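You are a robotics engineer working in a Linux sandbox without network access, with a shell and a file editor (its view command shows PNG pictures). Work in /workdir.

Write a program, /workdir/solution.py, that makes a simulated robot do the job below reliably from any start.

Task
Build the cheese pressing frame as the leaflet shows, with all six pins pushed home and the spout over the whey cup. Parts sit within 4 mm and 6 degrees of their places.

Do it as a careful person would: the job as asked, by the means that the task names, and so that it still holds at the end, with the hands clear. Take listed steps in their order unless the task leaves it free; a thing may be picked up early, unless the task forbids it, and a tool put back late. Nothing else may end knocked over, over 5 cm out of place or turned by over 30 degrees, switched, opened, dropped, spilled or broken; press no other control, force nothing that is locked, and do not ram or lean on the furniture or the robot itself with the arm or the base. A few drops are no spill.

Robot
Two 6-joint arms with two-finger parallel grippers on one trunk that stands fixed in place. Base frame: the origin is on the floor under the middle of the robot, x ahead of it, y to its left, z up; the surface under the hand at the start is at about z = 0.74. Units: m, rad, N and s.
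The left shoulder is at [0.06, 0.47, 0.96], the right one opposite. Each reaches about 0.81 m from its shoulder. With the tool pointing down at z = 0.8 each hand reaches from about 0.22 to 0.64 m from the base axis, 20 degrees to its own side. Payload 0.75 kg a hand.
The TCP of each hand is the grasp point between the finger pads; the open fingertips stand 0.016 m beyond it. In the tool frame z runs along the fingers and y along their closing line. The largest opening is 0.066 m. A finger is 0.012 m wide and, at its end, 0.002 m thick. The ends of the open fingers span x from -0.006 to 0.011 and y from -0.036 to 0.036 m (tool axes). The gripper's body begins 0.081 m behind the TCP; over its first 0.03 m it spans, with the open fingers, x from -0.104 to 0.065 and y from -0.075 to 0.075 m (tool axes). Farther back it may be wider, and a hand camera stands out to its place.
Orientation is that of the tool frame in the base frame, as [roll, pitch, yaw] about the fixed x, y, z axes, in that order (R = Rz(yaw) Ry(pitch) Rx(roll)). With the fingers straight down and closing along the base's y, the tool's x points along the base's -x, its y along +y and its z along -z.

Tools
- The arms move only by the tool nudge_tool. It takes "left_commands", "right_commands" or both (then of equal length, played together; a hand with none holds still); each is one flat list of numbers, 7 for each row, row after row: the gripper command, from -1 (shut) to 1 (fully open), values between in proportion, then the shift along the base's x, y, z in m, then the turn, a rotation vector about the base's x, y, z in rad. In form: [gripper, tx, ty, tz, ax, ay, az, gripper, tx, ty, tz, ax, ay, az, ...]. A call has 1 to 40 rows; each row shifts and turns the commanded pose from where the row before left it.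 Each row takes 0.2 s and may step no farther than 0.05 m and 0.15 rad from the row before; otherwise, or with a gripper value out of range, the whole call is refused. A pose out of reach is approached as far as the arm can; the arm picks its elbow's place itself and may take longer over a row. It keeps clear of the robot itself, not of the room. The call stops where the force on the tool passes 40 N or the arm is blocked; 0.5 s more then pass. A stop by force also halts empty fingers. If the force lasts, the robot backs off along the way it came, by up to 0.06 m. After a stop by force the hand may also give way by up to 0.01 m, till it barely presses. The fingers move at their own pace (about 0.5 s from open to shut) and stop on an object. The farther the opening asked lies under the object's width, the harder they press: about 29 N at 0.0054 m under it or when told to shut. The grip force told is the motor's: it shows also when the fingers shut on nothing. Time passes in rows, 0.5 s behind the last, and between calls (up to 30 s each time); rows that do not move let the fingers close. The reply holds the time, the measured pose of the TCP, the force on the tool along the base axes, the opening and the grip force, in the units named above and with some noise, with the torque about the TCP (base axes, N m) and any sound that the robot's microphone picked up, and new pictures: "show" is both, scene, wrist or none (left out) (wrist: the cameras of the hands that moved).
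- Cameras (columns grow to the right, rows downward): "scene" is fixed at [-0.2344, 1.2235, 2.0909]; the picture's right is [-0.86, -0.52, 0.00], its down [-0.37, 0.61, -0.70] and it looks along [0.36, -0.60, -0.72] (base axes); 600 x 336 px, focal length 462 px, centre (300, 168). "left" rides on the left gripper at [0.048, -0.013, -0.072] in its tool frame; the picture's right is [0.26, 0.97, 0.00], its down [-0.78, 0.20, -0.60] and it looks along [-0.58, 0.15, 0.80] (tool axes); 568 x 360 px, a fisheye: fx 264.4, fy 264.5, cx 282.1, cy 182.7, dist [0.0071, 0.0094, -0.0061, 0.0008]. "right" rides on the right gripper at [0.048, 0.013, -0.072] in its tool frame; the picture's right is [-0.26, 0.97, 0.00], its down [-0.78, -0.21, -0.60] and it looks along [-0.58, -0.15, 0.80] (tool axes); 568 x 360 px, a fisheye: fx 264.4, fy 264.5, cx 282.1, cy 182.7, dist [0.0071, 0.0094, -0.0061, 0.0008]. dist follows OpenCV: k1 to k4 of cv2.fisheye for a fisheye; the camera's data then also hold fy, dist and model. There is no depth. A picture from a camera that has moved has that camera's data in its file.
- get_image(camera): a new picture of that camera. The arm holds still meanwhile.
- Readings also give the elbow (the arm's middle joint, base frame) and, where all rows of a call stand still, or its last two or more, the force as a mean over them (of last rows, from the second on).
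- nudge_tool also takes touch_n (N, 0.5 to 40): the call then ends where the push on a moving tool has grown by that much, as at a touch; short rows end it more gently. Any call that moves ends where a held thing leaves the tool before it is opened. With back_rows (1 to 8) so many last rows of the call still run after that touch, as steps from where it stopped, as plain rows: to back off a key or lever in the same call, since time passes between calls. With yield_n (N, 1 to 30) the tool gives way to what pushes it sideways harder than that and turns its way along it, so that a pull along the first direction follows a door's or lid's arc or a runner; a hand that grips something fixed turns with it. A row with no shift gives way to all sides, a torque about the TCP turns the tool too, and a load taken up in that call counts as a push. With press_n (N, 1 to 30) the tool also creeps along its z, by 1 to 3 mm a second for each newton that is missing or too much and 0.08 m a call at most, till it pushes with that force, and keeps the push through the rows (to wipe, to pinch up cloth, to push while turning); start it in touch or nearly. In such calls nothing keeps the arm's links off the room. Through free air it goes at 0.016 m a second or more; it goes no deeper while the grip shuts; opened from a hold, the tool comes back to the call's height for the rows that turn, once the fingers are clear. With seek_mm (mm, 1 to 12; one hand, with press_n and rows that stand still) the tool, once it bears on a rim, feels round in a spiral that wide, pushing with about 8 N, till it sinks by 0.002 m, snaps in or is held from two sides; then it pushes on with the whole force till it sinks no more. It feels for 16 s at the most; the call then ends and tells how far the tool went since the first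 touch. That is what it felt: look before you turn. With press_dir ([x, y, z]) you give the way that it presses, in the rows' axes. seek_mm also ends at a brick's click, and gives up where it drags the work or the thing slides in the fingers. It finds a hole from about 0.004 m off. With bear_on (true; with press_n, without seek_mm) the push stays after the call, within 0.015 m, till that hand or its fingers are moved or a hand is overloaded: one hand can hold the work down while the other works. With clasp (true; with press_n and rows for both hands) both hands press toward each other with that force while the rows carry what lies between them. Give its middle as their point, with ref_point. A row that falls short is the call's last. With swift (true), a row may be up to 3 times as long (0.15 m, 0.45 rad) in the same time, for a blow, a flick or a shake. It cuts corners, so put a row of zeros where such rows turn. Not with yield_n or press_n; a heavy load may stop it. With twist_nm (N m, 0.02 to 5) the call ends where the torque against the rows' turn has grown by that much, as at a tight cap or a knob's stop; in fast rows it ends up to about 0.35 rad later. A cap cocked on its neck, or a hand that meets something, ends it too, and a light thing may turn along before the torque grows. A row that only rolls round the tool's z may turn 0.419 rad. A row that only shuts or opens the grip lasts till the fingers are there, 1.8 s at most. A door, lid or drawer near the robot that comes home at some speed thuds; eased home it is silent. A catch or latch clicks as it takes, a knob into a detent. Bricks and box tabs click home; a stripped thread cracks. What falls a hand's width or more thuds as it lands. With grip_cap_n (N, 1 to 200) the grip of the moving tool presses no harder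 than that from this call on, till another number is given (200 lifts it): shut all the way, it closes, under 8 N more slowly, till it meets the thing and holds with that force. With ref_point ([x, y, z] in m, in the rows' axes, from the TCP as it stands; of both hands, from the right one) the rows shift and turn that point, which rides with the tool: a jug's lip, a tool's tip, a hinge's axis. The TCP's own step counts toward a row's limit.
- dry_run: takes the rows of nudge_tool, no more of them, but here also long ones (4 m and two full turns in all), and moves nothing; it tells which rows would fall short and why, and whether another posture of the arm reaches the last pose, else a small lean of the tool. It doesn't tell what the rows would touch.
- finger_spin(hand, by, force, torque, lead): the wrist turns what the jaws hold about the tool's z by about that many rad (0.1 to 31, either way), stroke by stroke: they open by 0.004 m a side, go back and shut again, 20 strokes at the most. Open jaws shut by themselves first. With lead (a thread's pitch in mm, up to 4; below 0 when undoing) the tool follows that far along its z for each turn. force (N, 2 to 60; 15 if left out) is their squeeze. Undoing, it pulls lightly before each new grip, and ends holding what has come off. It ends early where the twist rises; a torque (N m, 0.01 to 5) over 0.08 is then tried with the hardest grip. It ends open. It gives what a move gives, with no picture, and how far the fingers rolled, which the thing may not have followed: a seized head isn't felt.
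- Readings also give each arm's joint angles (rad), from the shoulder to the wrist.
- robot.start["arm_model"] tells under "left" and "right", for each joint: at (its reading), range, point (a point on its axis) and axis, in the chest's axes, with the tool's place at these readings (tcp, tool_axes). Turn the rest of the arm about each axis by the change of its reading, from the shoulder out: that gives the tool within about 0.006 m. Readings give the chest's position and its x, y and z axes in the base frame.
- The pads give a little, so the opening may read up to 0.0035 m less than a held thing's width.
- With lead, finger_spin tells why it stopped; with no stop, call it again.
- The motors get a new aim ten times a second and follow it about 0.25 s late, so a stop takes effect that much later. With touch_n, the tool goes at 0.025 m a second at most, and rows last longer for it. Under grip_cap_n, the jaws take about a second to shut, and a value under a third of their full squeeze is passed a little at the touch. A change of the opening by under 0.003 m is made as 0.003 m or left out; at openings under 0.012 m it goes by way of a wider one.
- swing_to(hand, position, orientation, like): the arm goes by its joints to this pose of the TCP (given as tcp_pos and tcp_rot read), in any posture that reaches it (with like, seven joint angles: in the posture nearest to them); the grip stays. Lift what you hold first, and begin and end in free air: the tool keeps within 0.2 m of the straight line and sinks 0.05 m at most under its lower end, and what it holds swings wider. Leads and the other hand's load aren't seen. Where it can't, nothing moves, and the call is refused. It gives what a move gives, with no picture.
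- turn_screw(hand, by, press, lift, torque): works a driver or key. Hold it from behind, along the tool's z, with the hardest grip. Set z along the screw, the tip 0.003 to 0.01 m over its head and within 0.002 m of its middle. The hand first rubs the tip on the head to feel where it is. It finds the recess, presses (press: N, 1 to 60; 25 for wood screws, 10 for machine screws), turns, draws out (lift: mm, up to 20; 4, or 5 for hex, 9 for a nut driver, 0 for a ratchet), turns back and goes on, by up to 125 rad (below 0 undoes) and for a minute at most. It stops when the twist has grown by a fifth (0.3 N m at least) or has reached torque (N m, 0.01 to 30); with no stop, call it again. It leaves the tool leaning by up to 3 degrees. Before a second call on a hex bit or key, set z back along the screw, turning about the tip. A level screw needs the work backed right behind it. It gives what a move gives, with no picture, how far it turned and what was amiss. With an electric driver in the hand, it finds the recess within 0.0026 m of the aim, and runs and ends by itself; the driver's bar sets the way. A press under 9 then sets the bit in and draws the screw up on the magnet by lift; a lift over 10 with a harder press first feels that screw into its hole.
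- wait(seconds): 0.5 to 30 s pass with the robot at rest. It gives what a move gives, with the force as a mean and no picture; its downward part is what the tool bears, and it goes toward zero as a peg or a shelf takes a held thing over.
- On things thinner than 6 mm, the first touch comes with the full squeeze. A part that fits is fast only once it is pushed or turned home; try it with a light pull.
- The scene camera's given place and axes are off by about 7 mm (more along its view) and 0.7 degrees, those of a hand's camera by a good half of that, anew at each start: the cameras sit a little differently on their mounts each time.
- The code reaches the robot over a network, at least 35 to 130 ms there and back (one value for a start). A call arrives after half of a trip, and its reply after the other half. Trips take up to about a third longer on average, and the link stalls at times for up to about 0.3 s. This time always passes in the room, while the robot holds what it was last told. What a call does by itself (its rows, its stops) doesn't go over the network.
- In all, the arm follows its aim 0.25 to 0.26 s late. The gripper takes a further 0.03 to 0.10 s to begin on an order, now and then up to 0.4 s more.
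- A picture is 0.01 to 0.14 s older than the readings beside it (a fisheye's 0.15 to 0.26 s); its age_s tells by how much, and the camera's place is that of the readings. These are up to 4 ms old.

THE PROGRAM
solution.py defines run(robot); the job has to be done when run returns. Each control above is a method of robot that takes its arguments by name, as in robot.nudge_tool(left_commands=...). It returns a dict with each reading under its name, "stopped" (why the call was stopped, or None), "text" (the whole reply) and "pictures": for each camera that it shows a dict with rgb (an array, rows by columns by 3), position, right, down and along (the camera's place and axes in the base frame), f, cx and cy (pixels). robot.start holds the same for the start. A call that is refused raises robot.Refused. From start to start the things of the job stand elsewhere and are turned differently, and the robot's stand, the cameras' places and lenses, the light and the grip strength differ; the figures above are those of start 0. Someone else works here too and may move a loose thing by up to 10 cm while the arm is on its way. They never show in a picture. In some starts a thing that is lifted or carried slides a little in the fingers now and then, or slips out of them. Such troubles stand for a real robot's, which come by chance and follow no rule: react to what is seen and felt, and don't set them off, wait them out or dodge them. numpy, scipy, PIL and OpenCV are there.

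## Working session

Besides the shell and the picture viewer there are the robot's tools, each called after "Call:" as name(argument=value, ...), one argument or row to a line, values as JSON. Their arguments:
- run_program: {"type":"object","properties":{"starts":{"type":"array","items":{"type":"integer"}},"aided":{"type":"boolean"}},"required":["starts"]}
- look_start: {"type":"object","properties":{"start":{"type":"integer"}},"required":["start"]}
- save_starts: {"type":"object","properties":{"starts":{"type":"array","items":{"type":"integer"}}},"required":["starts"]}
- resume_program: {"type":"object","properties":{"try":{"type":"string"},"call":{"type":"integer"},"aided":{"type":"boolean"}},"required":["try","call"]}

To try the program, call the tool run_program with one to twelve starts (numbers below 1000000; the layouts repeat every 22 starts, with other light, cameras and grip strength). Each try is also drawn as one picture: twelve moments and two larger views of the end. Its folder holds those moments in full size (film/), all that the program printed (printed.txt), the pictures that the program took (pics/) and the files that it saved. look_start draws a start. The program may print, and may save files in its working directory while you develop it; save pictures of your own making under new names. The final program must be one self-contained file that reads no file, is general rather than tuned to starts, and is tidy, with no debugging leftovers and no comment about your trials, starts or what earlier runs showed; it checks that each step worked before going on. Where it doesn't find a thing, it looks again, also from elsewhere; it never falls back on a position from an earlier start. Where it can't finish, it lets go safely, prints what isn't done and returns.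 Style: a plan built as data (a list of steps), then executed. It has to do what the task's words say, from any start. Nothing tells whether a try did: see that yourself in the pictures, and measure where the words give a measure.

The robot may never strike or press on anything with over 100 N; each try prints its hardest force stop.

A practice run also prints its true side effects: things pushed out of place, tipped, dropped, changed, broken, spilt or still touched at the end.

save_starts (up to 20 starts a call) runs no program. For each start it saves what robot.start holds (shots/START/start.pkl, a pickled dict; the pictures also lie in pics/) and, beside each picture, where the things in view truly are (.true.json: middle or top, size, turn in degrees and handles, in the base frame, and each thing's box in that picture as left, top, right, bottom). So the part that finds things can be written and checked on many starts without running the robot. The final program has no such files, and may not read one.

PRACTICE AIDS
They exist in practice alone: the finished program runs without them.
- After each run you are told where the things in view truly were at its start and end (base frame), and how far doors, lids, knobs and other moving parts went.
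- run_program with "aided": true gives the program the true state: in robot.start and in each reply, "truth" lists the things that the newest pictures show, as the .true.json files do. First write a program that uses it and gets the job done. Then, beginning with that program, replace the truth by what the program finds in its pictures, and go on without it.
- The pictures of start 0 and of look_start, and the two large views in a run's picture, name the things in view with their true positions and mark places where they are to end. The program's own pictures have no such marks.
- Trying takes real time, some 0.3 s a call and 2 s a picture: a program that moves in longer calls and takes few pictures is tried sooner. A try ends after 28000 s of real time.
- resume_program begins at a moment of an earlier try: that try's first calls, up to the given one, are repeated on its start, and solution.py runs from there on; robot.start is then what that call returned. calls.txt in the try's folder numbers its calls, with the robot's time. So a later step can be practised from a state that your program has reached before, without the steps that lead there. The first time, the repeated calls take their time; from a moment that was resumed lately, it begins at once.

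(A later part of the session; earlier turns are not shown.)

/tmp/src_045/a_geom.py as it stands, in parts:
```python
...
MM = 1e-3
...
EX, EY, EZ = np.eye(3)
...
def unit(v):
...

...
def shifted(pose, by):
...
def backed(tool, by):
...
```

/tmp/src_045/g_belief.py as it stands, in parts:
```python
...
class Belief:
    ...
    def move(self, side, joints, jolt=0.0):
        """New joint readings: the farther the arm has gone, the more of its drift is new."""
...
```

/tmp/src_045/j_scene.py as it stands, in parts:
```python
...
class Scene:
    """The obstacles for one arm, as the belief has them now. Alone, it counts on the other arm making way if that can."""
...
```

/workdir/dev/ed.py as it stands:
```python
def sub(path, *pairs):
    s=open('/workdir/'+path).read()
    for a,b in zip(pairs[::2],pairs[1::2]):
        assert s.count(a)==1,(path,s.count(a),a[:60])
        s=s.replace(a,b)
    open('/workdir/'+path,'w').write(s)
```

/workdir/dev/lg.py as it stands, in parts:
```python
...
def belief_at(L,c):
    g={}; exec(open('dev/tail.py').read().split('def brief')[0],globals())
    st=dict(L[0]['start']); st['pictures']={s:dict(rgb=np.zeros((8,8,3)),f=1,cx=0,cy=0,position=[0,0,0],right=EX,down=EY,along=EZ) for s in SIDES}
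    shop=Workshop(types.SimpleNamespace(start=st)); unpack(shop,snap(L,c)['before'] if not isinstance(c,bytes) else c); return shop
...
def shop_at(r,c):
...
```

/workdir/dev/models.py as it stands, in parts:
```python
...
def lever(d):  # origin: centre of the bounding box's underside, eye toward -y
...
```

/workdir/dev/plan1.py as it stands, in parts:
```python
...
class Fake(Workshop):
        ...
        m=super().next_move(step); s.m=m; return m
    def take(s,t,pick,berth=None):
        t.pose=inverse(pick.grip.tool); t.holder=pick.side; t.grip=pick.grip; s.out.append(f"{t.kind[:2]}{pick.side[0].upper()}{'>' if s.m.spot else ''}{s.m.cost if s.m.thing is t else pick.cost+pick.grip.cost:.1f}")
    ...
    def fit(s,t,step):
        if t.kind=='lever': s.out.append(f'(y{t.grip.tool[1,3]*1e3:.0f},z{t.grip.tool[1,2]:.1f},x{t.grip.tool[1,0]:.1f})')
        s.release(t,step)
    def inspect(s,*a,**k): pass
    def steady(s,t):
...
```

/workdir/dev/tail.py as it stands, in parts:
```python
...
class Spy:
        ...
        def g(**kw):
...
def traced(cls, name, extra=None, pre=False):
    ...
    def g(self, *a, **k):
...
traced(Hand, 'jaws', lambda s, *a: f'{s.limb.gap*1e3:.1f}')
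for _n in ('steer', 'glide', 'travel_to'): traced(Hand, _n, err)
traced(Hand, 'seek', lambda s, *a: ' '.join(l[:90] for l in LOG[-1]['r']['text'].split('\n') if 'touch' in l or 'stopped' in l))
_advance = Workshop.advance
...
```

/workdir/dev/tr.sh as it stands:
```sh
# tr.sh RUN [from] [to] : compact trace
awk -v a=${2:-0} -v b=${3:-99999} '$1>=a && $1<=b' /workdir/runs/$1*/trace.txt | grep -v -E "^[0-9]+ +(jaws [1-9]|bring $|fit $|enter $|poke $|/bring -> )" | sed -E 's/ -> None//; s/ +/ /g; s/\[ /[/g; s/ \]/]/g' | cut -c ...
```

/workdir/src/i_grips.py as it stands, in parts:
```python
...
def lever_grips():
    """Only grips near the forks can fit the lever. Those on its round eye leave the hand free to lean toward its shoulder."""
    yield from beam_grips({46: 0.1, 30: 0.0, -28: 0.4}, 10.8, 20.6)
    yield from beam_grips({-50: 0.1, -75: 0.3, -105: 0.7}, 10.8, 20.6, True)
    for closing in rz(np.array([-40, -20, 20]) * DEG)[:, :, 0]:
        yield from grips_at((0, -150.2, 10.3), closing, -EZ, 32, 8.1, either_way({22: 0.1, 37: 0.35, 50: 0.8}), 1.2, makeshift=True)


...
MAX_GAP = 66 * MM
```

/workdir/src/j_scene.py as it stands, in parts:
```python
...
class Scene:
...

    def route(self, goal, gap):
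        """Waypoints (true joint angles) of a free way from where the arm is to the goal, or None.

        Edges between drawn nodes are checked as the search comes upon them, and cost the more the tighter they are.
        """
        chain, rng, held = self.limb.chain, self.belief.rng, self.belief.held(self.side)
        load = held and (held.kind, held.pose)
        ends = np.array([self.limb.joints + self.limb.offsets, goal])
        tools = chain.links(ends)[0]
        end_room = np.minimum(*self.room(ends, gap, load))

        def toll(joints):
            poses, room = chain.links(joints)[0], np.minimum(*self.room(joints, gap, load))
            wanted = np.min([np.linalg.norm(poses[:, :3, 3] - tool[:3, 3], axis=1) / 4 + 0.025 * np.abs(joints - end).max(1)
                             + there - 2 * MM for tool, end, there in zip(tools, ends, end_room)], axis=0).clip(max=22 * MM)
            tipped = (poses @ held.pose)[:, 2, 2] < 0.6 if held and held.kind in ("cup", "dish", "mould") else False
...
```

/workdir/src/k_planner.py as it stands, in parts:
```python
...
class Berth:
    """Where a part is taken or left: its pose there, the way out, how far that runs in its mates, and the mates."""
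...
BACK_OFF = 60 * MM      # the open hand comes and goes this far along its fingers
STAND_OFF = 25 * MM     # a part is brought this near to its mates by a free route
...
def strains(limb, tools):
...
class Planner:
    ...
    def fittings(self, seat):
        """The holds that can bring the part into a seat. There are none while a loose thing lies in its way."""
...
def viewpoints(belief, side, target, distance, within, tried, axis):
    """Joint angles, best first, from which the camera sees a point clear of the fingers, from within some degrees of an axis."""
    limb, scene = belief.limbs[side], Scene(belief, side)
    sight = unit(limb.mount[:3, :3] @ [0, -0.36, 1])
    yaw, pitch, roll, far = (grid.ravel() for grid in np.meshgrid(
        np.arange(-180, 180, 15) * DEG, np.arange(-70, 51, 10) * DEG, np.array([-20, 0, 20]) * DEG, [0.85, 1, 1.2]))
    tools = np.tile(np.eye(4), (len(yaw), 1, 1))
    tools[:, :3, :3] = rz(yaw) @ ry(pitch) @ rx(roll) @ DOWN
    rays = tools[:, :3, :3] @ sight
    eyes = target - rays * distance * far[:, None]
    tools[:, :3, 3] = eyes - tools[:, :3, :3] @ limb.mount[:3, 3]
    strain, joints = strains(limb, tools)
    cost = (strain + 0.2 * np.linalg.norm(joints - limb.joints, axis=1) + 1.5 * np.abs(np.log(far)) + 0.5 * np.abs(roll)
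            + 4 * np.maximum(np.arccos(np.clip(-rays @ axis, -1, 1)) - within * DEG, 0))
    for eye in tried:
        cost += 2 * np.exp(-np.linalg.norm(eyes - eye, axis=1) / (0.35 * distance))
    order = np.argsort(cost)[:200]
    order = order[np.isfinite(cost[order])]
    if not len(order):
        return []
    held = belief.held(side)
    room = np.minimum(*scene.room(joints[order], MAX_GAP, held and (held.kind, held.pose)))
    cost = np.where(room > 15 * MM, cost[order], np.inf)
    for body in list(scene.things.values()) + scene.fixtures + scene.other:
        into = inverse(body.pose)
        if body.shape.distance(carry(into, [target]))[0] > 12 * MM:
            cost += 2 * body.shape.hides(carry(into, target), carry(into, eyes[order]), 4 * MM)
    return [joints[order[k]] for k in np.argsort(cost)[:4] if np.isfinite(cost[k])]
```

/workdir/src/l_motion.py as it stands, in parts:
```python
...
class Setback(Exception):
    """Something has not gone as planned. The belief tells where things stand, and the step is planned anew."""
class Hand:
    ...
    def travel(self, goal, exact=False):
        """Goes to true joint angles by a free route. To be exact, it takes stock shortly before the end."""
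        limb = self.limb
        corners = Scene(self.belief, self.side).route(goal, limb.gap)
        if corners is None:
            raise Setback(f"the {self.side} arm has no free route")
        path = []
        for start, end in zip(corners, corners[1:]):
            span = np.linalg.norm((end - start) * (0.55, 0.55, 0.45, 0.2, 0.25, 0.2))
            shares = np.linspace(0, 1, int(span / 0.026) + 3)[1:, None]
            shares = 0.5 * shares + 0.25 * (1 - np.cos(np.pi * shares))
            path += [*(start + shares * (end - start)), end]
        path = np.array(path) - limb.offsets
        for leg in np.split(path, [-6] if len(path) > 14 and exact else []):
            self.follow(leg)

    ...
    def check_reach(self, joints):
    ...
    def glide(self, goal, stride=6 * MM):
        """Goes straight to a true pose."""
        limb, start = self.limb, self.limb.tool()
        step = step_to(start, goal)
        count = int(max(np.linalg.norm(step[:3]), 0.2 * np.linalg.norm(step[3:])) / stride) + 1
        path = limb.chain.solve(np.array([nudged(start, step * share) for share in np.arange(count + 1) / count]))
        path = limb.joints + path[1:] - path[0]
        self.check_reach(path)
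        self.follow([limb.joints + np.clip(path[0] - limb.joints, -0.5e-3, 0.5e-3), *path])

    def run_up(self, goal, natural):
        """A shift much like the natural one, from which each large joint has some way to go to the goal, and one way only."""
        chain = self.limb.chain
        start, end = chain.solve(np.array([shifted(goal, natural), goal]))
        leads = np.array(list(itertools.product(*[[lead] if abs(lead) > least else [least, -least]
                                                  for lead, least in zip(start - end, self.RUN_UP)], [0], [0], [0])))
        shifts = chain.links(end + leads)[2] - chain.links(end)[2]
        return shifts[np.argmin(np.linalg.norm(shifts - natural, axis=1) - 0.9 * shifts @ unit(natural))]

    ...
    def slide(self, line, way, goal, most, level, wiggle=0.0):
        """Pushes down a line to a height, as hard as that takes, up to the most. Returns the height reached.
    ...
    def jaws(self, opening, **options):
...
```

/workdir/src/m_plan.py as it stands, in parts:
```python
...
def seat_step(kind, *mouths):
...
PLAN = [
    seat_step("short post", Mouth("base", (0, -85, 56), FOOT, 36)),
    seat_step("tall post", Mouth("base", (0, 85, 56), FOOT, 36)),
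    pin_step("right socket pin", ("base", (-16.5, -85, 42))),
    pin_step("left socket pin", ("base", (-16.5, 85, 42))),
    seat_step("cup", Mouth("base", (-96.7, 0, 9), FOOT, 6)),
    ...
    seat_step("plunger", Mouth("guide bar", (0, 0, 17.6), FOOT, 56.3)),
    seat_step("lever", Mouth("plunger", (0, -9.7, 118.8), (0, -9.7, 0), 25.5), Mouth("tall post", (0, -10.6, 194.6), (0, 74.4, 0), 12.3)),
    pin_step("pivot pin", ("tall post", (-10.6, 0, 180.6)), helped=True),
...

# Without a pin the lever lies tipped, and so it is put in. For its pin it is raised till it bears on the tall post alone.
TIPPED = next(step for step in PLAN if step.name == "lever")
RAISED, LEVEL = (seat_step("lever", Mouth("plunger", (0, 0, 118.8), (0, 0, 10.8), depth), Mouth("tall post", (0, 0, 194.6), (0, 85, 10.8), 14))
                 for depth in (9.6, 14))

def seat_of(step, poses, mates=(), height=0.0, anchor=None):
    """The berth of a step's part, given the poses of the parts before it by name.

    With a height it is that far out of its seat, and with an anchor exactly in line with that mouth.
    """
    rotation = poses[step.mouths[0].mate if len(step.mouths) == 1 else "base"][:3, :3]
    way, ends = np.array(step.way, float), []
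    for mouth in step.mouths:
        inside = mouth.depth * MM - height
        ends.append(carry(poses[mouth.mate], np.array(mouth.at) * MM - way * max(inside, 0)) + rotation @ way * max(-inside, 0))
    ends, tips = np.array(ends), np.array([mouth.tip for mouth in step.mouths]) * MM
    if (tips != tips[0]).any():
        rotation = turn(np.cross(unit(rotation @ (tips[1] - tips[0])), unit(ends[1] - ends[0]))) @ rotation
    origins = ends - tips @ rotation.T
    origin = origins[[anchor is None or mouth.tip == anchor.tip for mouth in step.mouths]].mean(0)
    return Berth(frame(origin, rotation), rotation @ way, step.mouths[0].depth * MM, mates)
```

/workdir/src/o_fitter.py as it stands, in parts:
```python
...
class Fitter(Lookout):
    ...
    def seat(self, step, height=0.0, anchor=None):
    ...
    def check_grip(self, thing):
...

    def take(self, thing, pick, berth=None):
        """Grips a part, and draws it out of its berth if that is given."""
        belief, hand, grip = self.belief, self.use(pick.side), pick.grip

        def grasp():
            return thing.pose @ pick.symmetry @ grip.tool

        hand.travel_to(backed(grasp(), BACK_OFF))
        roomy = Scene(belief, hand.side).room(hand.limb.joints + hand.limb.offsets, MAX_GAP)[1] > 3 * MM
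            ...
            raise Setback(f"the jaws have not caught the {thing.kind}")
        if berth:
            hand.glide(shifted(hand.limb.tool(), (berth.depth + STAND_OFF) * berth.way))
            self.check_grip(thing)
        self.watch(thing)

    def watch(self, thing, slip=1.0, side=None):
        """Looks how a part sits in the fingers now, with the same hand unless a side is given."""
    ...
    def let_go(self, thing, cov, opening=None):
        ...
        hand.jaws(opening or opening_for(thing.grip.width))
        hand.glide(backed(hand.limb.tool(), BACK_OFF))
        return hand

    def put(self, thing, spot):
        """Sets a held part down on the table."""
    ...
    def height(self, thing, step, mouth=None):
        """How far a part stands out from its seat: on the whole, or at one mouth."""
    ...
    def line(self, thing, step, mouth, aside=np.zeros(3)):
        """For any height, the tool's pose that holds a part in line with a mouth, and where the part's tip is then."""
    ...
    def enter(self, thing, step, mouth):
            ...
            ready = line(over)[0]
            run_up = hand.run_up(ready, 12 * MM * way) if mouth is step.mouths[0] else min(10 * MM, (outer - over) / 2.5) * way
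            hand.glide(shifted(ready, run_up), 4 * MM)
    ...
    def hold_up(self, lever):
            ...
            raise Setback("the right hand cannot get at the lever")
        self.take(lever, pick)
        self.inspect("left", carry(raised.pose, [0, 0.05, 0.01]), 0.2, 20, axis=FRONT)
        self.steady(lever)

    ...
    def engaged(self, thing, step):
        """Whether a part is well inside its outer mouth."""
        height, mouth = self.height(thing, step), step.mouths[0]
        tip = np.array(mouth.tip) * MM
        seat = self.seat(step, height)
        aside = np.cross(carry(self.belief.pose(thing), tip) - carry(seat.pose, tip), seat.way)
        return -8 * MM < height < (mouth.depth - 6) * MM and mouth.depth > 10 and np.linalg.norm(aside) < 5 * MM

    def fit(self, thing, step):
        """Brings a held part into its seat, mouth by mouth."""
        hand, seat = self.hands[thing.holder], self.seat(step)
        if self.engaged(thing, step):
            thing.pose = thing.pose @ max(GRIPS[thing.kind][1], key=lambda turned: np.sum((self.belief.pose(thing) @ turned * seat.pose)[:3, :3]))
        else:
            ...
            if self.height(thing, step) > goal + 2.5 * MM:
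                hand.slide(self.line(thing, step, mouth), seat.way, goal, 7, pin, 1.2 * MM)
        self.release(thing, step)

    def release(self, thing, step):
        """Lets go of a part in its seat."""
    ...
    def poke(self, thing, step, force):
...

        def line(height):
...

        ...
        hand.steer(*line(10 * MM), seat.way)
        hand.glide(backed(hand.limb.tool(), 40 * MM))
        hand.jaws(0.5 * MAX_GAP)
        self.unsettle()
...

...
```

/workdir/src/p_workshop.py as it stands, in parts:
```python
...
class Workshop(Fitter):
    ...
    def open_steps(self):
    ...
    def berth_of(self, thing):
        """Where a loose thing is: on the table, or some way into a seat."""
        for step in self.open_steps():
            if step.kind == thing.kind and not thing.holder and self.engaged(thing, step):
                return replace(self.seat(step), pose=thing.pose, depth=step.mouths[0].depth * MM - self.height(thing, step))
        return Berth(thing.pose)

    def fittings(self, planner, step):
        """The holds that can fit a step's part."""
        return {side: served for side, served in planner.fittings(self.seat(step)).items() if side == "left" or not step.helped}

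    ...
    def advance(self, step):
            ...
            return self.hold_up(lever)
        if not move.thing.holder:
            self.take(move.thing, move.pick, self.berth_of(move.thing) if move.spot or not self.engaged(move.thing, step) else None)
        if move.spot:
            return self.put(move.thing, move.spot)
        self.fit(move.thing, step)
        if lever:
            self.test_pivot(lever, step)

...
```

```bash
cd /workdir; cat > /tmp/e.py <<'E'
import sys; sys.path.insert(0,'dev')
from ed import sub
sub('src/m_plan.py', '''# Without a pin the lever lies tipped, and so it is put in. For its pin it is raised till it bears on the tall post alone.
TIPPED = next(step for step in PLAN if step.name == "lever")
''', '''# Without a pin the lever lies tipped. It comes in steeper still, one fork after the other, and is pressed down, turning in the jaws.
# For its pin it is raised till it bears on the tall post alone.
TIPPED = next(step for step in PLAN if step.name == "lever")
STEEP = seat_step("lever", *(replace(mouth, depth=depth) for mouth, depth in zip(TIPPED.mouths, (37, 17.3))))
''', '(0, 74.4, 0), 12.3)),', '(0, 74.4, 0), 10.5)),',
'''def seat_of(step''', '''def way_in(step):
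    return STEEP if step is TIPPED else step


def seat_of(step''')
sub('src/i_grips.py', '''    """Only grips near the forks can fit the lever.''', '''    """Only grips between the forks can fit the lever.''',
'{46: 0.1, 30: 0.0, -28: 0.4}, 10.8, 20.6)', '{38: 0.0, 30: 0.1, 46: 0.1}, 10.8, 20.6)', '{-50: 0.1, -75: 0.3, -105: 0.7}', '{-28: 0.1, -50: 0.0, -75: 0.2, -105: 0.6}')
sub('src/o_fitter.py', '''    def take(self, thing, pick, berth=None):
        """Grips a part, and draws it out of its berth if that is given."""
''', '''    def take(self, thing, pick):
        """Grips a part."""
''', '''        if berth:
            hand.glide(shifted(hand.limb.tool(), (berth.depth + STAND_OFF) * berth.way))
            self.check_grip(thing)
        self.watch(thing)
''', '''
    def draw(self, thing, berth):
        """Draws a held part out of its berth."""
        hand = self.hands[thing.holder]
        hand.glide(shifted(hand.limb.tool(), (berth.depth + STAND_OFF) * berth.way))
        self.check_grip(thing)
''', '''        hand.glide(backed(hand.limb.tool(), BACK_OFF))
        return hand
''', '''        hand.back_off(BACK_OFF)
        return hand
''', '(outer - over) / 2.5)', '(outer - over) / 4)',
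'''        self.take(lever, pick)
''', '''        self.take(lever, pick)
        self.watch(lever)
''', '''        hand, seat = self.hands[thing.holder], self.seat(step)
        if self.engaged(thing, step):''', '''        hand, seat = self.hands[thing.holder], self.seat(step)
        if self.engaged(thing, step):''',
'''                hand.slide(self.line(thing, step, mouth), seat.way, goal, 7, pin, 1.2 * MM)
        self.release(thing, step)
''', '''                hand.slide(self.line(thing, step, mouth), seat.way, goal, 7, pin, 1.2 * MM)
''', '''        hand.glide(backed(hand.limb.tool(), 40 * MM))
''', '''        hand.back_off(40 * MM)
''')
sub('src/p_workshop.py', '''        """Where a loose thing is: on the table, or some way into a seat."""
        for step in self.open_steps():
            if step.kind == thing.kind and not thing.holder and self.engaged(thing, step):
                return replace(self.seat(step), pose=thing.pose, depth=step.mouths[0].depth * MM - self.height(thing, step))
        return Berth(thing.pose)
''', '''        """Where a loose thing is: in the open, or some way into a seat."""
        pose = self.belief.pose(thing)
        for step in self.open_steps():
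            if step.kind == thing.kind and self.engaged(thing, step):
                return replace(self.seat(step), pose=pose, depth=step.mouths[0].depth * MM - self.height(thing, step))
        return Berth(pose)
''', 'planner.fittings(self.seat(step))', 'planner.fittings(self.seat(way_in(step)))',
'''        if not move.thing.holder:
            self.take(move.thing, move.pick, self.berth_of(move.thing) if move.spot or not self.engaged(move.thing, step) else None)
        if move.spot:
            return self.put(move.thing, move.spot)
        self.fit(move.thing, step)
''', '''        thing, lying = move.thing, not move.thing.holder
        if lying:
            self.take(thing, move.pick)
        berth = self.berth_of(thing)
        if (move.spot or not self.engaged(thing, step)) and (lying or berth.mates):
            self.draw(thing, berth)
        if lying:
            self.watch(thing)
        if move.spot:
            return self.put(thing, move.spot)
        self.fit(thing, way_in(step))
        self.release(thing, step)
''')
sub('src/j_scene.py', '''    def route(self, goal, gap):''', '''    def load(self):
        held = self.belief.held(self.side)
        return held and (held.kind, held.pose)

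    def way_out(self, gap):
        """The pose to which the hand gets most freely by a short straight move, or None. Half of the ways lie between the jaws."""
        tool = self.limb.tool()
        ways = self.belief.rng.normal(0.6 * (EZ - tool[:3, 2]), 1, (160, 3))
        ways[::2] -= np.outer(ways[::2] @ tool[:3, 1], tool[:3, 1])
        poses = np.array([[shifted(tool, length * MM * way) for length in (5, 12, 22, 35, 50)] for way in unit(ways)])
        strain, joints = strains(self.limb, poses)
        room = np.minimum(*self.room(joints.reshape(-1, 6), gap, self.load())).reshape(strain.shape)
        merit = np.where(np.isfinite(strain[:, 1:]).all(1), room.clip(max=3 * MM).sum(1) + 0.2 * room[:, -1], -np.inf)
        return poses[merit.argmax(), -1] if np.isfinite(merit.max()) else None

    def route(self, goal, gap):''', '''        chain, rng, held = self.limb.chain, self.belief.rng, self.belief.held(self.side)
        load = held and (held.kind, held.pose)
''', '''        chain, rng, held, load = self.limb.chain, self.belief.rng, self.belief.held(self.side), self.load()
''')
sub('src/k_planner.py', '''    held = belief.held(side)
    room = np.minimum(*scene.room(joints[order], MAX_GAP, held and (held.kind, held.pose)))
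''', '''    room = np.minimum(*scene.room(joints[order], MAX_GAP, scene.load()))
''')
sub('src/l_motion.py', '''        limb = self.limb
        corners = Scene(self.belief, self.side).route(goal, limb.gap)
        if corners is None:
''', '''        limb, scene = self.limb, Scene(self.belief, self.side)
        corners = scene.route(goal, limb.gap)
        if corners is None and np.minimum(*scene.room(limb.joints + limb.offsets, limb.gap, scene.load())) < 8 * MM:
            self.escape()
            corners = scene.route(goal, limb.gap)
        if corners is None:
''', '''        self.check_reach(path)
''', '''        self.check_reach(path[count // 2:])
''', '''    def run_up(self, goal, natural):''', '''    def escape(self):
        """Gets out of a tight place."""
        goal = Scene(self.belief, self.side).way_out(self.limb.gap)
        if goal is None:
            raise Setback(f"the {self.side} hand has no way out")
        self.glide(goal)

    def back_off(self, distance):
        """Draws the hand back along its fingers if it can, and else by another way."""
        try:
            self.glide(backed(self.limb.tool(), distance))
        except Setback:
            self.escape()

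    def run_up(self, goal, natural):''')
sub('dev/plan1.py', "def take(s,t,pick,berth=None):", "def draw(s,*a): pass\n    def watch(s,*a): pass\n    def take(s,t,pick):", "        s.release(t,step)\n    def inspect", "    def inspect")
sub('dev/tail.py', "for _n in ('steer', 'glide', 'travel_to'): traced(Hand, _n, err)", "for _n in ('steer', 'glide', 'travel_to'): traced(Hand, _n, err)\ntraced(Hand, 'escape', pre=True)")
E
python /tmp/e.py; cd dev; cat > t.py <<'E'
from lg import *
s=shop_at('048',758); b=s.belief
t0=time.time(); sc=Scene(b,'left'); g=sc.way_out(b.limbs['left'].gap); print(time.time()-t0, (g[:3,3]-b.limbs['left'].tool()[:3,3])*1e3, b.limbs['left'].tool()[:3,2])
E
sed -i '1s/.*/from lg import *; import time/' t.py; python t.py; OMP_NUM_THREADS=1 python plan1.py 23 & OMP_NUM_THREADS=1 python plan1.py 26; wait
```

```text
0.49167442321777344 [-4.2 22.6 44.4] [-0.  -0.2 -1. ]
23 shL0.7 taL>2.8 taL0.0 piR0.3 piL0.1 cuL0.4 diR>4.0 diR2.3 moR2.8 foL0.5 guL1.7 piR0.2 piR>1.8 piL0.1 plL0.4 leL>4.6 leL1.7 (y43,z-0.8,x0.6) piR>2.1 leR1.3 (H y-151,z0.3,x-0.7,s0.0) piL0.1 piR>2.4 piL0.0 peR0.1 laR0.3 miR1.1 smR1.1 34
26 shL0.2 taL0.2 piR0.1 piL0.2 cuL1.7 diR>2.8 diR1.2 moR0.1 foR0.5 guL1.7 piR0.3 piR1.4 plL0.4 leL>4.0 leL1.1 (y47,z-0.7,x-0.7) leR0.1 (H y-58,z0.5,x0.9,s0.0) piL0.9 piR1.4 peR0.1 laR0.0 miR0.9 smR0.8 37
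```

```bash
cd /workdir; cat > /tmp/e.py <<'E'
import sys; sys.path.insert(0,'dev')
from ed import sub
sub('src/o_fitter.py', '''        tip = np.array(mouth.tip) * MM
        seat = self.seat(step, height)
''', '''        tip, seat = np.mean([one.tip for one in step.mouths], 0) * MM, self.seat(step, height)
''')
E
python /tmp/e.py; python dev/build.py resume=046:683
```

```text
(no output)
```

Call:
resume_program(
  try="046_start89",
  call=683,
  aided=true,
)

```text
start 89: the program ran to its end; ended at 2353 s after 547 calls; force stops 0; side effects: none; picture: runs/049_start89/film.png
truly, at the start (base frame, m): tall post middle [0.704, 0.388, 0.753], turned 70.0 degrees; short post middle [0.56, 0.424, 0.753], turned 92.0 degrees; spouted dish middle [0.646, -0.185, 0.754], turned 2.0 degrees; baby cheese mould middle [0.778, -0.271, 0.77], turned 171.0 degrees; blue follower middle [0.429, 0.159, 0.755], turned -9.0 degrees; guide bar middle [0.5, 0.421, 0.749], turned -95.0 degrees; forked plunger middle [0.438, 0.38, 0.75], turned -98.0 degrees; press lever middle [0.627, 0.161, 0.751], turned 146.0 degrees; weight peg middle [0.349, -0.424, 0.78], turned -137.0 degrees; knobbed pin middle [0.558, -0.145, 0.748], turned 11.0 degrees; knobbed pin middle [0.353, -0.29, 0.748], turned -180.0 degrees; knobbed pin middle [0.355, -0.009, 0.748], turned -62.0 degrees; knobbed pin middle [0.557, -0.426, 0.748], turned -148.0 degrees; knobbed pin middle [0.502, -0.287, 0.748], turned 169.0 degrees; knobbed pin middle [0.615, -0.423, 0.748], turned -164.0 degrees; large iron weight middle [0.531, -0.234, 0.748], turned -76.0 degrees
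truly, at the end (base frame, m): tall post middle [0.531, 0.133, 0.859], turned 90.0 degrees; short post middle [0.53, -0.036, 0.838], turned 90.0 degrees; spouted dish middle [0.511, 0.05, 0.775], turned -90.0 degrees; baby cheese mould middle [0.529, 0.05, 0.794], turned 5.0 degrees; blue follower middle [0.529, 0.05, 0.821], turned -26.0 degrees; guide bar middle [0.53, 0.048, 0.885], turned -90.0 degrees; forked plunger middle [0.53, 0.047, 0.895], turned 90.0 degrees; press lever middle [0.53, 0.012, 0.937], turned -90.0 degrees; weight peg middle [0.53, -0.108, 0.968], turned 148.0 degrees; knobbed pin middle [0.528, 0.132, 0.903], turned -91.0 degrees; knobbed pin middle [0.526, 0.13, 0.942], turned -90.0 degrees; knobbed pin middle [0.52, 0.135, 0.783], turned -89.0 degrees; knobbed pin middle [0.527, -0.036, 0.902], turned -89.0 degrees; knobbed pin middle [0.528, 0.046, 0.939], turned -89.0 degrees; knobbed pin middle [0.522, -0.035, 0.782], turned -91.0 degrees; large iron weight middle [0.53, -0.107, 0.954], turned -129.0 degrees
lever: the left arm cannot reach
large weight: the large weight is not where it was
large weight: the large weight is not where it was
large weight: the large weight is not where it was
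large weight: the large weight is not in its place
large weight: the large weight is not in its place
large weight: the large weight is not in its place
calls 1230 pics 126 real 1101 s, in calls 1034 s; lever@683 lever@705 lever@753 lever@764 pivotpin@833 pivotpin@857 pivotpin@876 plungerpi@916 plungerpi@939 peg@974 largeweig@1010 largeweig@1015 largeweig@1022 largeweig@1029 largeweig@1065 largeweig@1086 largeweig@1106 middlingw@1121 smallweig@1151 recheck@1179
```

View /workdir/runs/049_start89/film.png

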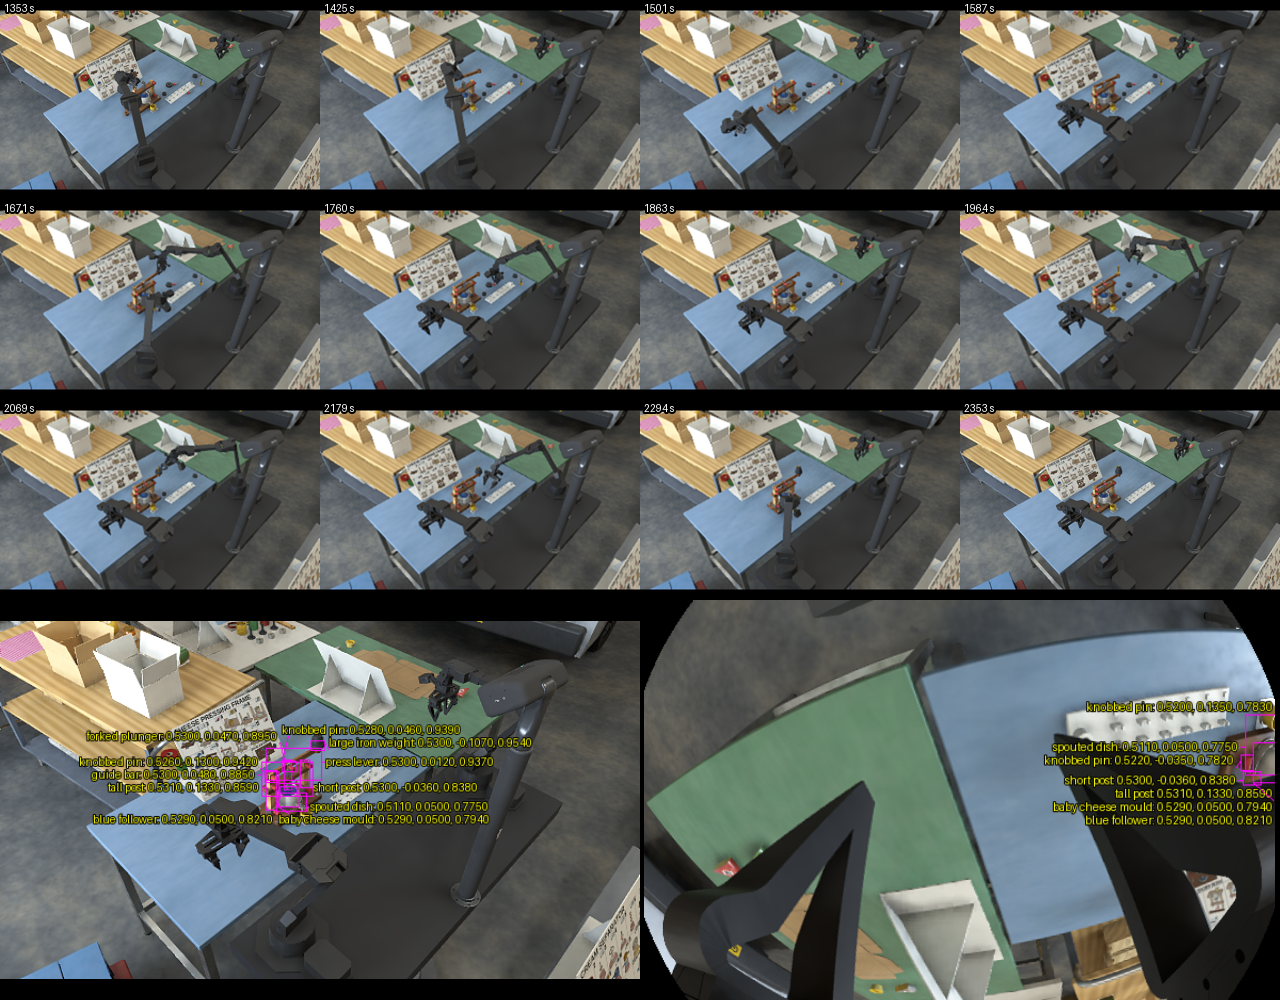

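```bash
cd /workdir; bash dev/tr.sh 049 705 975 | grep -v "steer" | cut -c1-170
```

```text
705 look l 1 dtool [0.1 0.1 0.1]
705 ==== STEP lever call 705
705 next_move lever -> move lever 1.6 
705 take lever left c0.0+1.3 w11 gap31 z[0 -77 -64] x[0 64 -77] at[0 43 19]
707 travel_to err[-1.3 0.9 0.9 0.1 -0.1 -0.1]
709 look l 1 dtool [-0. -0.8 0.4]
711 glide err[0.5 0.9 -0.8 -0. 0. 0.]
712 look l 1 dtool [0.1 0. -0.2]
713 glide err[-0.4 1.1 -0.5 -0. -0. 0.3]
716 jaws 0.0m 9.6
717 glide err[-0.9 0. -1.7 0.1 0.5 -0.1]
718 look l 1 held:True dtool [-0. 0.1 -0.1] dheld [-0.1 -0.1 -0.8 0.3 0.3 0.2]
720 travel_to err[0.8 -1.7 -0.3 0.1 -0.1 -0.]
721 look l 10 held:True dtool [0. 1. -0.1] dheld [-0.1 0. 0. 0.3 -0. -0.4]
722 glide err[-2.3 1.1 1.3 -0. 0.2 -0.1]
723 look l 10 held:True dtool [-0.1 0.4 0.3] dheld [-0. 0. 0. 0. -0. -0.]
729 push 0.4N err[0.8 0.9 6.4 -0.5 -0.7 0.2]
730 push 2.5N err[-0. 1.3 2.7 -0. -0.4 0.2]
730 slide 29.0m -> 34.9m 
731 look l 10 held:True dtool [0.6 -0.3 -0.2] dheld [-0. 0.1 -0. -0.1 -0.1 0.]
733 glide err[-0.8 0.8 6.5 -0.3 -0.9 0.1]
734 look l 10 held:True dtool [-0.3 0.5 -0.1] dheld [-0. 0. -0. -0.1 -0. -0.]
739 push 0.4N err[0.5 -2.8 1.3 -0.6 0. 0.3]
739 slide 29.0m -> 30.7m 
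740 look l 9 held:True dtool [-0.2 0.5 -0.2] dheld [-3.8 -0.1 -2.1 0.2 -6.7 0.]
742 glide err[0.4 -1.2 -7.5 0.4 0.3 0.2]
743 look l 8 held:True dtool [-0.2 0.6 0.2] dheld [0.1 0.1 -0.3 -0.3 -0. 0.2]
748 push 0.4N err[-1.7 -0.7 6.7 -0.7 -0.1 -0.1]
749 push 2.5N err[-0.5 0.1 -0.1 -0.3 0.3 0.2]
750 push 2.2N err[-1. 1. -0.8 0.1 0.5 -0.]
750 slide 29.0m -> 27.2m 
751 look l 9 held:True dtool [-0.4 0.3 -0.3] dheld [-5.1 -0.1 -3.3 0.4 -9.4 -0.2]
752 glide !! Setback('the left arm cannot reach')
752 /enter !! Setback('the left arm cannot reach')
752 /fit !! Setback('the left arm cannot reach')
752 SETBACK the left arm cannot reach
753 jaws 0.0m 9.6
753 ==== STEP lever call 753
753 next_move lever -> move lever 3.2 via [53.1 39.2 74.] 
753 put lever [53.1 39.2 74.]
755 travel_to err[-2.9 -0. -1.3 0.1 -0. 0.2]
756 look l 1 held:True dtool [-0. 0. -0.] dheld [1.5 0.1 1.4 0. 2.8 -0.1]
757 travel_to err[0.4 0.3 -0.5 -0.1 0.2 -0.1]
758 look l 1 held:True dtool [0. -0. 0.] dheld [0. 0. -0. -0. 0. 0.]
759 glide err[-0.9 -0.7 -0.7 -0.1 -0.2 0.1]
760 push 0.7N err[2. 0.5 -0.2 0. 0. -0.1]
763 glide err[2.4 0.2 0.2 0.1 0. -0.1]
764 look l 1 dtool [-0.1 0. 0.4]
764 ==== STEP lever call 764
764 next_move lever -> move lever 1.6 
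764 take lever left c0.0+1.3 w11 gap31 z[0 -77 -64] x[0 64 -77] at[0 43 19]
765 travel_to err[-0.4 1. -0.4 0. 0.1 0.2]
767 look l 8 dtool [-0. 0.7 -0.1]
769 glide err[0.1 -0.7 2.8 -0. -0.3 -0.1]
770 look l 4 dtool [0.2 -0.2 -0.1]
771 glide err[0.6 0.5 -1.6 0.1 0. -0.]
774 jaws 0.0m 9.6
775 glide err[0.5 -0. -1. -0.1 0.4 -0.1]
776 look l 2 held:True dtool [-0. -0. -0.3] dheld [-0.3 -0.1 -0.7 0.4 0.1 -0.]
778 travel_to err[0.2 -0.5 -6.2 0.2 0.1 -0.]
779 look l 10 held:True dtool [-0.3 1. 0.1] dheld [0.2 0.1 0.1 0. 0.2 -0.1]
780 glide err[0.7 -0.8 0.8 -0.1 0.3 -0.2]
781 look l 10 held:True dtool [0.1 0.5 0.] dheld [0. 0. -0. -0. -0. 0.]
786 push 0.4N err[0.8 -0.1 6.7 -0.5 -0.7 -0.1]
787 push 2.5N err[2. -0.3 2.1 -0.4 -0.7 0.1]
787 slide 29.0m -> 35.5m 
788 look l 10 held:True dtool [-0.5 0.1 -0.1] dheld [-0. 0. -0. -0. -0.1 -0.1]
790 glide err[-0.8 1.1 2.3 -0.2 -0.5 0.3]
791 look l 10 held:True dtool [0.3 0.4 0.1] dheld [-0.1 0. -0. 0. -0.1 -0.]
796 push 0.4N err[-0.8 -1.9 2.2 -0.4 -0. 0.]
796 slide 29.0m -> 31.3m 
797 look l 9 held:True dtool [-0. 0.1 -0.3] dheld [-3.4 -0.1 -2.1 0.3 -6.1 -0.]
799 glide err[-1.3 -0.4 -6.1 0.4 0.6 0.4]
800 look l 8 held:True dtool [-0.4 0.5 -0.] dheld [0.1 0. -0.2 -0.1 -0. 0.1]
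804 push 0.4N err[-0.3 1.3 -1.5 0.5 0.2 -0.3]
804 slide 29.0m -> 26.1m 
805 look l 9 held:True dtool [-0. 0.3 -0.1] dheld [0. 0. 0. -0.1 -0. 0.1]
806 glide err[-0.1 1.2 1.2 0.4 -0.1 -0.3]
807 look l 9 held:True dtool [0.2 0.1 -0.1] dheld [0. 0. 0. -0. 0. -0.]
812 push 0.4N err[0.9 -2.9 6.5 -1.2 -0.1 0.3]
813 push 2.5N err[-0.2 -1.7 2. -0.8 0.3 0.4]
813 slide 9.3m -> 15.3m 
814 look l 8 held:True dtool [-0.1 0.1 0.6] dheld [0.8 0.1 0. -0.2 1.5 0.]
816 glide err[0. 0.5 2. -0. -0.1 0.1]
817 look l 8 held:True dtool [0. 0.1 0.2] dheld [-0.1 0. -0.1 -0.1 -0.1 0.1]
822 push 0.4N err[-0.6 -1.5 0. -0.3 0.3 0.2]
822 slide 9.3m -> 9.2m 
823 look l 9 held:True dtool [-0.2 0.3 -0.4] dheld [-1.3 0.1 -0.9 -0.2 -2.5 -0.]
824 push 1.5N err[0.9 -2.4 3.3 -0.5 -0.2 0.2]
825 push 2.8N err[0.2 1.6 2. -0.2 -0.2 0.3]
826 push 5.5N err[0.5 1.9 -1.7 -0.3 0.1 0.1]
827 push 4.6N err[1.1 1.5 0.1 -0.3 -0.1 0.2]
827 slide -1.0m -> -1.3m 
830 glide err[0.7 -0.8 2.2 -0.2 -0.1 0.3]
833 look l 14 dtool [-0.5 1. 1.]
833 review -> True off[0.5 -1.5 0.3] rot[-0.5 -0.4 0.7] h-0.1
833 ==== STEP pivot pin call 833
833 next_move pin -> move pin 2.1 via [33.7 -2.6 74.8] 
833 take pin right c0.0+0.4 w22 gap42 z[0 0 -100] x[0 100 0] at[-11 -3 20] MK
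837 travel_to err[0.8 -1.3 1.3 0. -0.5 0.2]
839 look r 3 dtool [-0. -1.7 -0.1]
841 glide err[-3.1 -0.3 -1.2 -0.1 0.5 0.1]
842 look r 3 dtool [0.2 -0.3 -0.6]
843 glide err[1.8 0.1 -0.5 0.1 -0.2 0.1]
846 jaws 0.0m 20.8
847 glide err[-0.1 2.2 0.6 -0.1 -0. -0.3]
848 look r 3 held:True dtool [0.2 -0.5 0.2] dheld [-0.1 -0.1 -0.4 0.2 -0.1 -0.2]
848 put pin [33.7 -2.6 74.8]
850 travel_to err[1. 0.4 -1.5 0. 0. 0.1]
851 look r 3 held:True dtool [-0.7 0.1 0.4] dheld [0.2 0.1 -0.3 -0.1 0.1 -0.]
852 glide err[-0.6 0.5 0.6 -0.1 -0.2 -0.4]
853 push 0.7N err[0.2 0.2 0.7 0. -0. -0.1]
856 glide err[0.6 0.2 1.7 0.3 -0. 0.1]
857 look r 3 dtool [-0.3 0.1 0.1]
857 ==== STEP pivot pin call 857
857 next_move pin -> move pin 0.1 
857 hold_up 
857 take lever right c0.0+1.3 w32 gap52 z[24 29 -93] x[-60 -71 -37] at[0 -151 20] MK
859 travel_to err[-0.3 0.1 -0.9 -0.1 -0.2 0.1]
861 look r 12 dtool [-0.5 0.4 0.]
863 glide err[0.6 0.9 -0.6 0.1 -0. 0.1]
864 look r 11 dtool [-0.4 0.1 0.3]
865 glide err[-0.9 -0.4 -1.5 0. 0.5 -0.3]
868 jaws 0.0m 30.8
869 look r 11 held:True dtool [-0.1 0.1 -0.1] dheld [-0.2 0.7 -0.3 0. -0.1 -0.3]
871 look l 12 dtool [-0.4 0.4 0.8]
871 steady 
872 push 0.1N err[-0.2 -0.5 -1.4 -0.2 -0. -0.2]
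876 look l 12 dtool [0.5 0.1 0.2]
876 ==== STEP pivot pin call 876
876 next_move pin -> move pin 0.1 
876 take pin left c0.0+0.0 w16 gap36 z[50 0 -87] x[-87 0 -50] at[-16 0 12]
878 travel_to err[-0.1 -1.4 1.2 -0. -0.3 -0.2]
879 look l 10 dtool [0.1 0.1 0.6]
881 glide err[-0. 0.5 0.4 -0. -0. -0.5]
882 look l 7 dtool [-0.5 0.4 0.1]
883 glide err[1.5 0.7 0.6 -0.1 0.2 0.]
886 jaws 0.0m 14.4
887 glide err[-0. 0.4 1.5 -0. 0.1 0.4]
888 look l 6 held:True dtool [-0.3 0.1 0.1] dheld [-1.3 -0.1 -0.6 0.3 0.2 0.5]
890 travel_to err[-0.7 1.7 -0.3 -0.1 -0.3 0.]
891 look l 12 held:True dtool [0.2 0.7 0.6] dheld [0.1 0.2 -0.3 -0.3 -0.5 -0.6]
892 glide err[0.8 -0.4 -2.5 -0. 0.3 0.1]
893 look l 12 held:True dtool [-0.2 0.1 -0.4] dheld [0.1 -0. -0.1 0. 0.1 0.]
893 steady 
895 look l 12 held:True dtool [0.1 -0.1 0.3] dheld [0. -0. -0.1 -0. 0. -0.]
899 push 0.4N err[1.3 -0.4 0.8 -0.2 0.2 0.]
900 push 0.4N err[2.1 -0.3 0.8 -0.2 0.4 -0.]
900 slide 25.0m -> 22.9m 
901 push 0.4N err[2.4 -0.1 0.9 0.3 0.1 -0.3]
902 push 0.4N err[1.8 -0.3 0.5 0. 0.1 -0.1]
903 push 0.4N err[1.1 -2.2 0.6 -0.1 -0.1 -0.3]
903 slide 0.5m -> -0.6m 
906 glide err[1.4 -0.4 2.6 -0.3 -0. -0.2]
909 look l 13 dtool [0.3 -0.1 -0.1]
909 review -> True off[-0.8 -0.3 -0.1] rot[0. -2. -0.1] h0.8
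909 lower 
910 push 0.1N err[1.5 -0.1 1.1 -0.1 -0.2 0.4]
913 glide err[1.4 0.1 2.1 0.1 -0.3 0.3]
916 look l 11 dtool [-0.2 0.3 0.1]
916 review -> True off[0.1 -1.4 -1.] rot[0.9 0.4 0.4] h0.3
916 ==== STEP plunger pin call 916
916 next_move pin -> move pin 2.5 via [33.9 2.3 74.8] 
916 take pin right c0.0+0.8 w6 gap26 z[0 0 -100] x[100 0 0] at[5 0 13] MK
919 travel_to err[-0.1 -1.8 -0.6 -0.2 -0.5 0.3]
921 look r 9 dtool [-0.2 -0.1 -0.8]
923 glide err[-2.4 -0.7 -0.4 -0.1 0.5 0.1]
924 look r 4 dtool [1.2 -0.2 0.1]
925 glide err[3.1 -0.1 1.4 0.3 -0.3 -0.2]
928 jaws 0.0m 6.0
929 glide err[1.3 1.1 -1.4 0.1 -0.2 -0.]
930 look r 3 held:True dtool [1. -0. 0.5] dheld [-0.5 0.4 0.7 6.3 -2.4 0.6]
930 put pin [33.9 2.3 74.8]
932 travel_to err[-1.7 -0.4 0.1 -0. -0. 0.1]
933 look r 3 held:True dtool [-1.9 -0.7 0.1] dheld [-0.3 -0. 1. 4.9 -2.7 -0.1]
934 glide err[0.8 -1.5 2.3 -0.2 -0.1 -0.2]
935 push 0.7N err[1.3 1.5 -0.3 0.3 0. -0.]
938 glide err[1.6 0.6 -0.1 0. -0. 0.1]
939 look r 5 dtool [-1.1 -0.9 0.7]
939 ==== STEP plunger pin call 939
939 next_move pin -> move pin 0.0 
939 take pin left c0.0+0.0 w16 gap36 z[50 0 -87] x[-87 0 -50] at[-16 0 12]
943 travel_to err[2.2 -0.2 -2. 0.3 -0.2 0.1]
944 look l 9 dtool [0.1 0.1 0.2]
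946 glide err[-0.6 -0.6 2.7 -0.3 -0.3 -0.2]
947 look l 5 dtool [-0.4 0.2 0.2]
948 glide err[-1.3 1.6 -0.2 0.2 0.5 -0.2]
951 jaws 0.0m 14.4
952 glide err[0.2 0.6 -1.8 0.4 0.1 0.1]
953 look l 5 held:True dtool [-0.7 1. 0.7] dheld [-0.5 -0.3 -0.2 0.7 0.1 1.2]
955 travel_to err[-0.3 -0. 0.5 0. 0. 0.1]
956 look l 15 held:True dtool [-0.5 -0.4 0.3] dheld [0.6 0.1 -1. -0.2 -0.2 -0.3]
957 glide err[-1. -1.6 -0.8 -0. -0.3 -0.]
958 look l 14 held:True dtool [0.1 0.2 0.2] dheld [0.1 0. -0.1 -0.1 0. -0.1]
964 push 0.4N err[0.5 1.8 1.1 0.2 -0. -0.1]
965 push 0.4N err[1.1 1.8 0.5 0.2 0.1 -0.3]
965 slide 25.0m -> 23.9m 
966 push 0.4N err[-0.8 2.2 0.6 0.3 0.1 -0.5]
967 push 0.6N err[0.5 2. 0.6 0.2 0.1 -0.3]
968 push 0.5N err[-0.8 1.9 1.6 -0.2 0.3 -0.2]
968 slide 0.5m -> 1.3m 
971 glide err[-1. 1.3 2.7 -0.4 0.1 -0.2]
974 look l 14 dtool [-0.2 -0.2 -0.]
974 review -> True off[-1.2 -0.1 0.1] rot[-0. -2.9 -0.9] h1.2
974 ==== STEP peg call 974
974 next_move peg -> move peg 0.1 
974 take peg right c0.0+0.1 w10 gap30 z[0 50 -87] x[0 87 50] at[0 -5 51]
```

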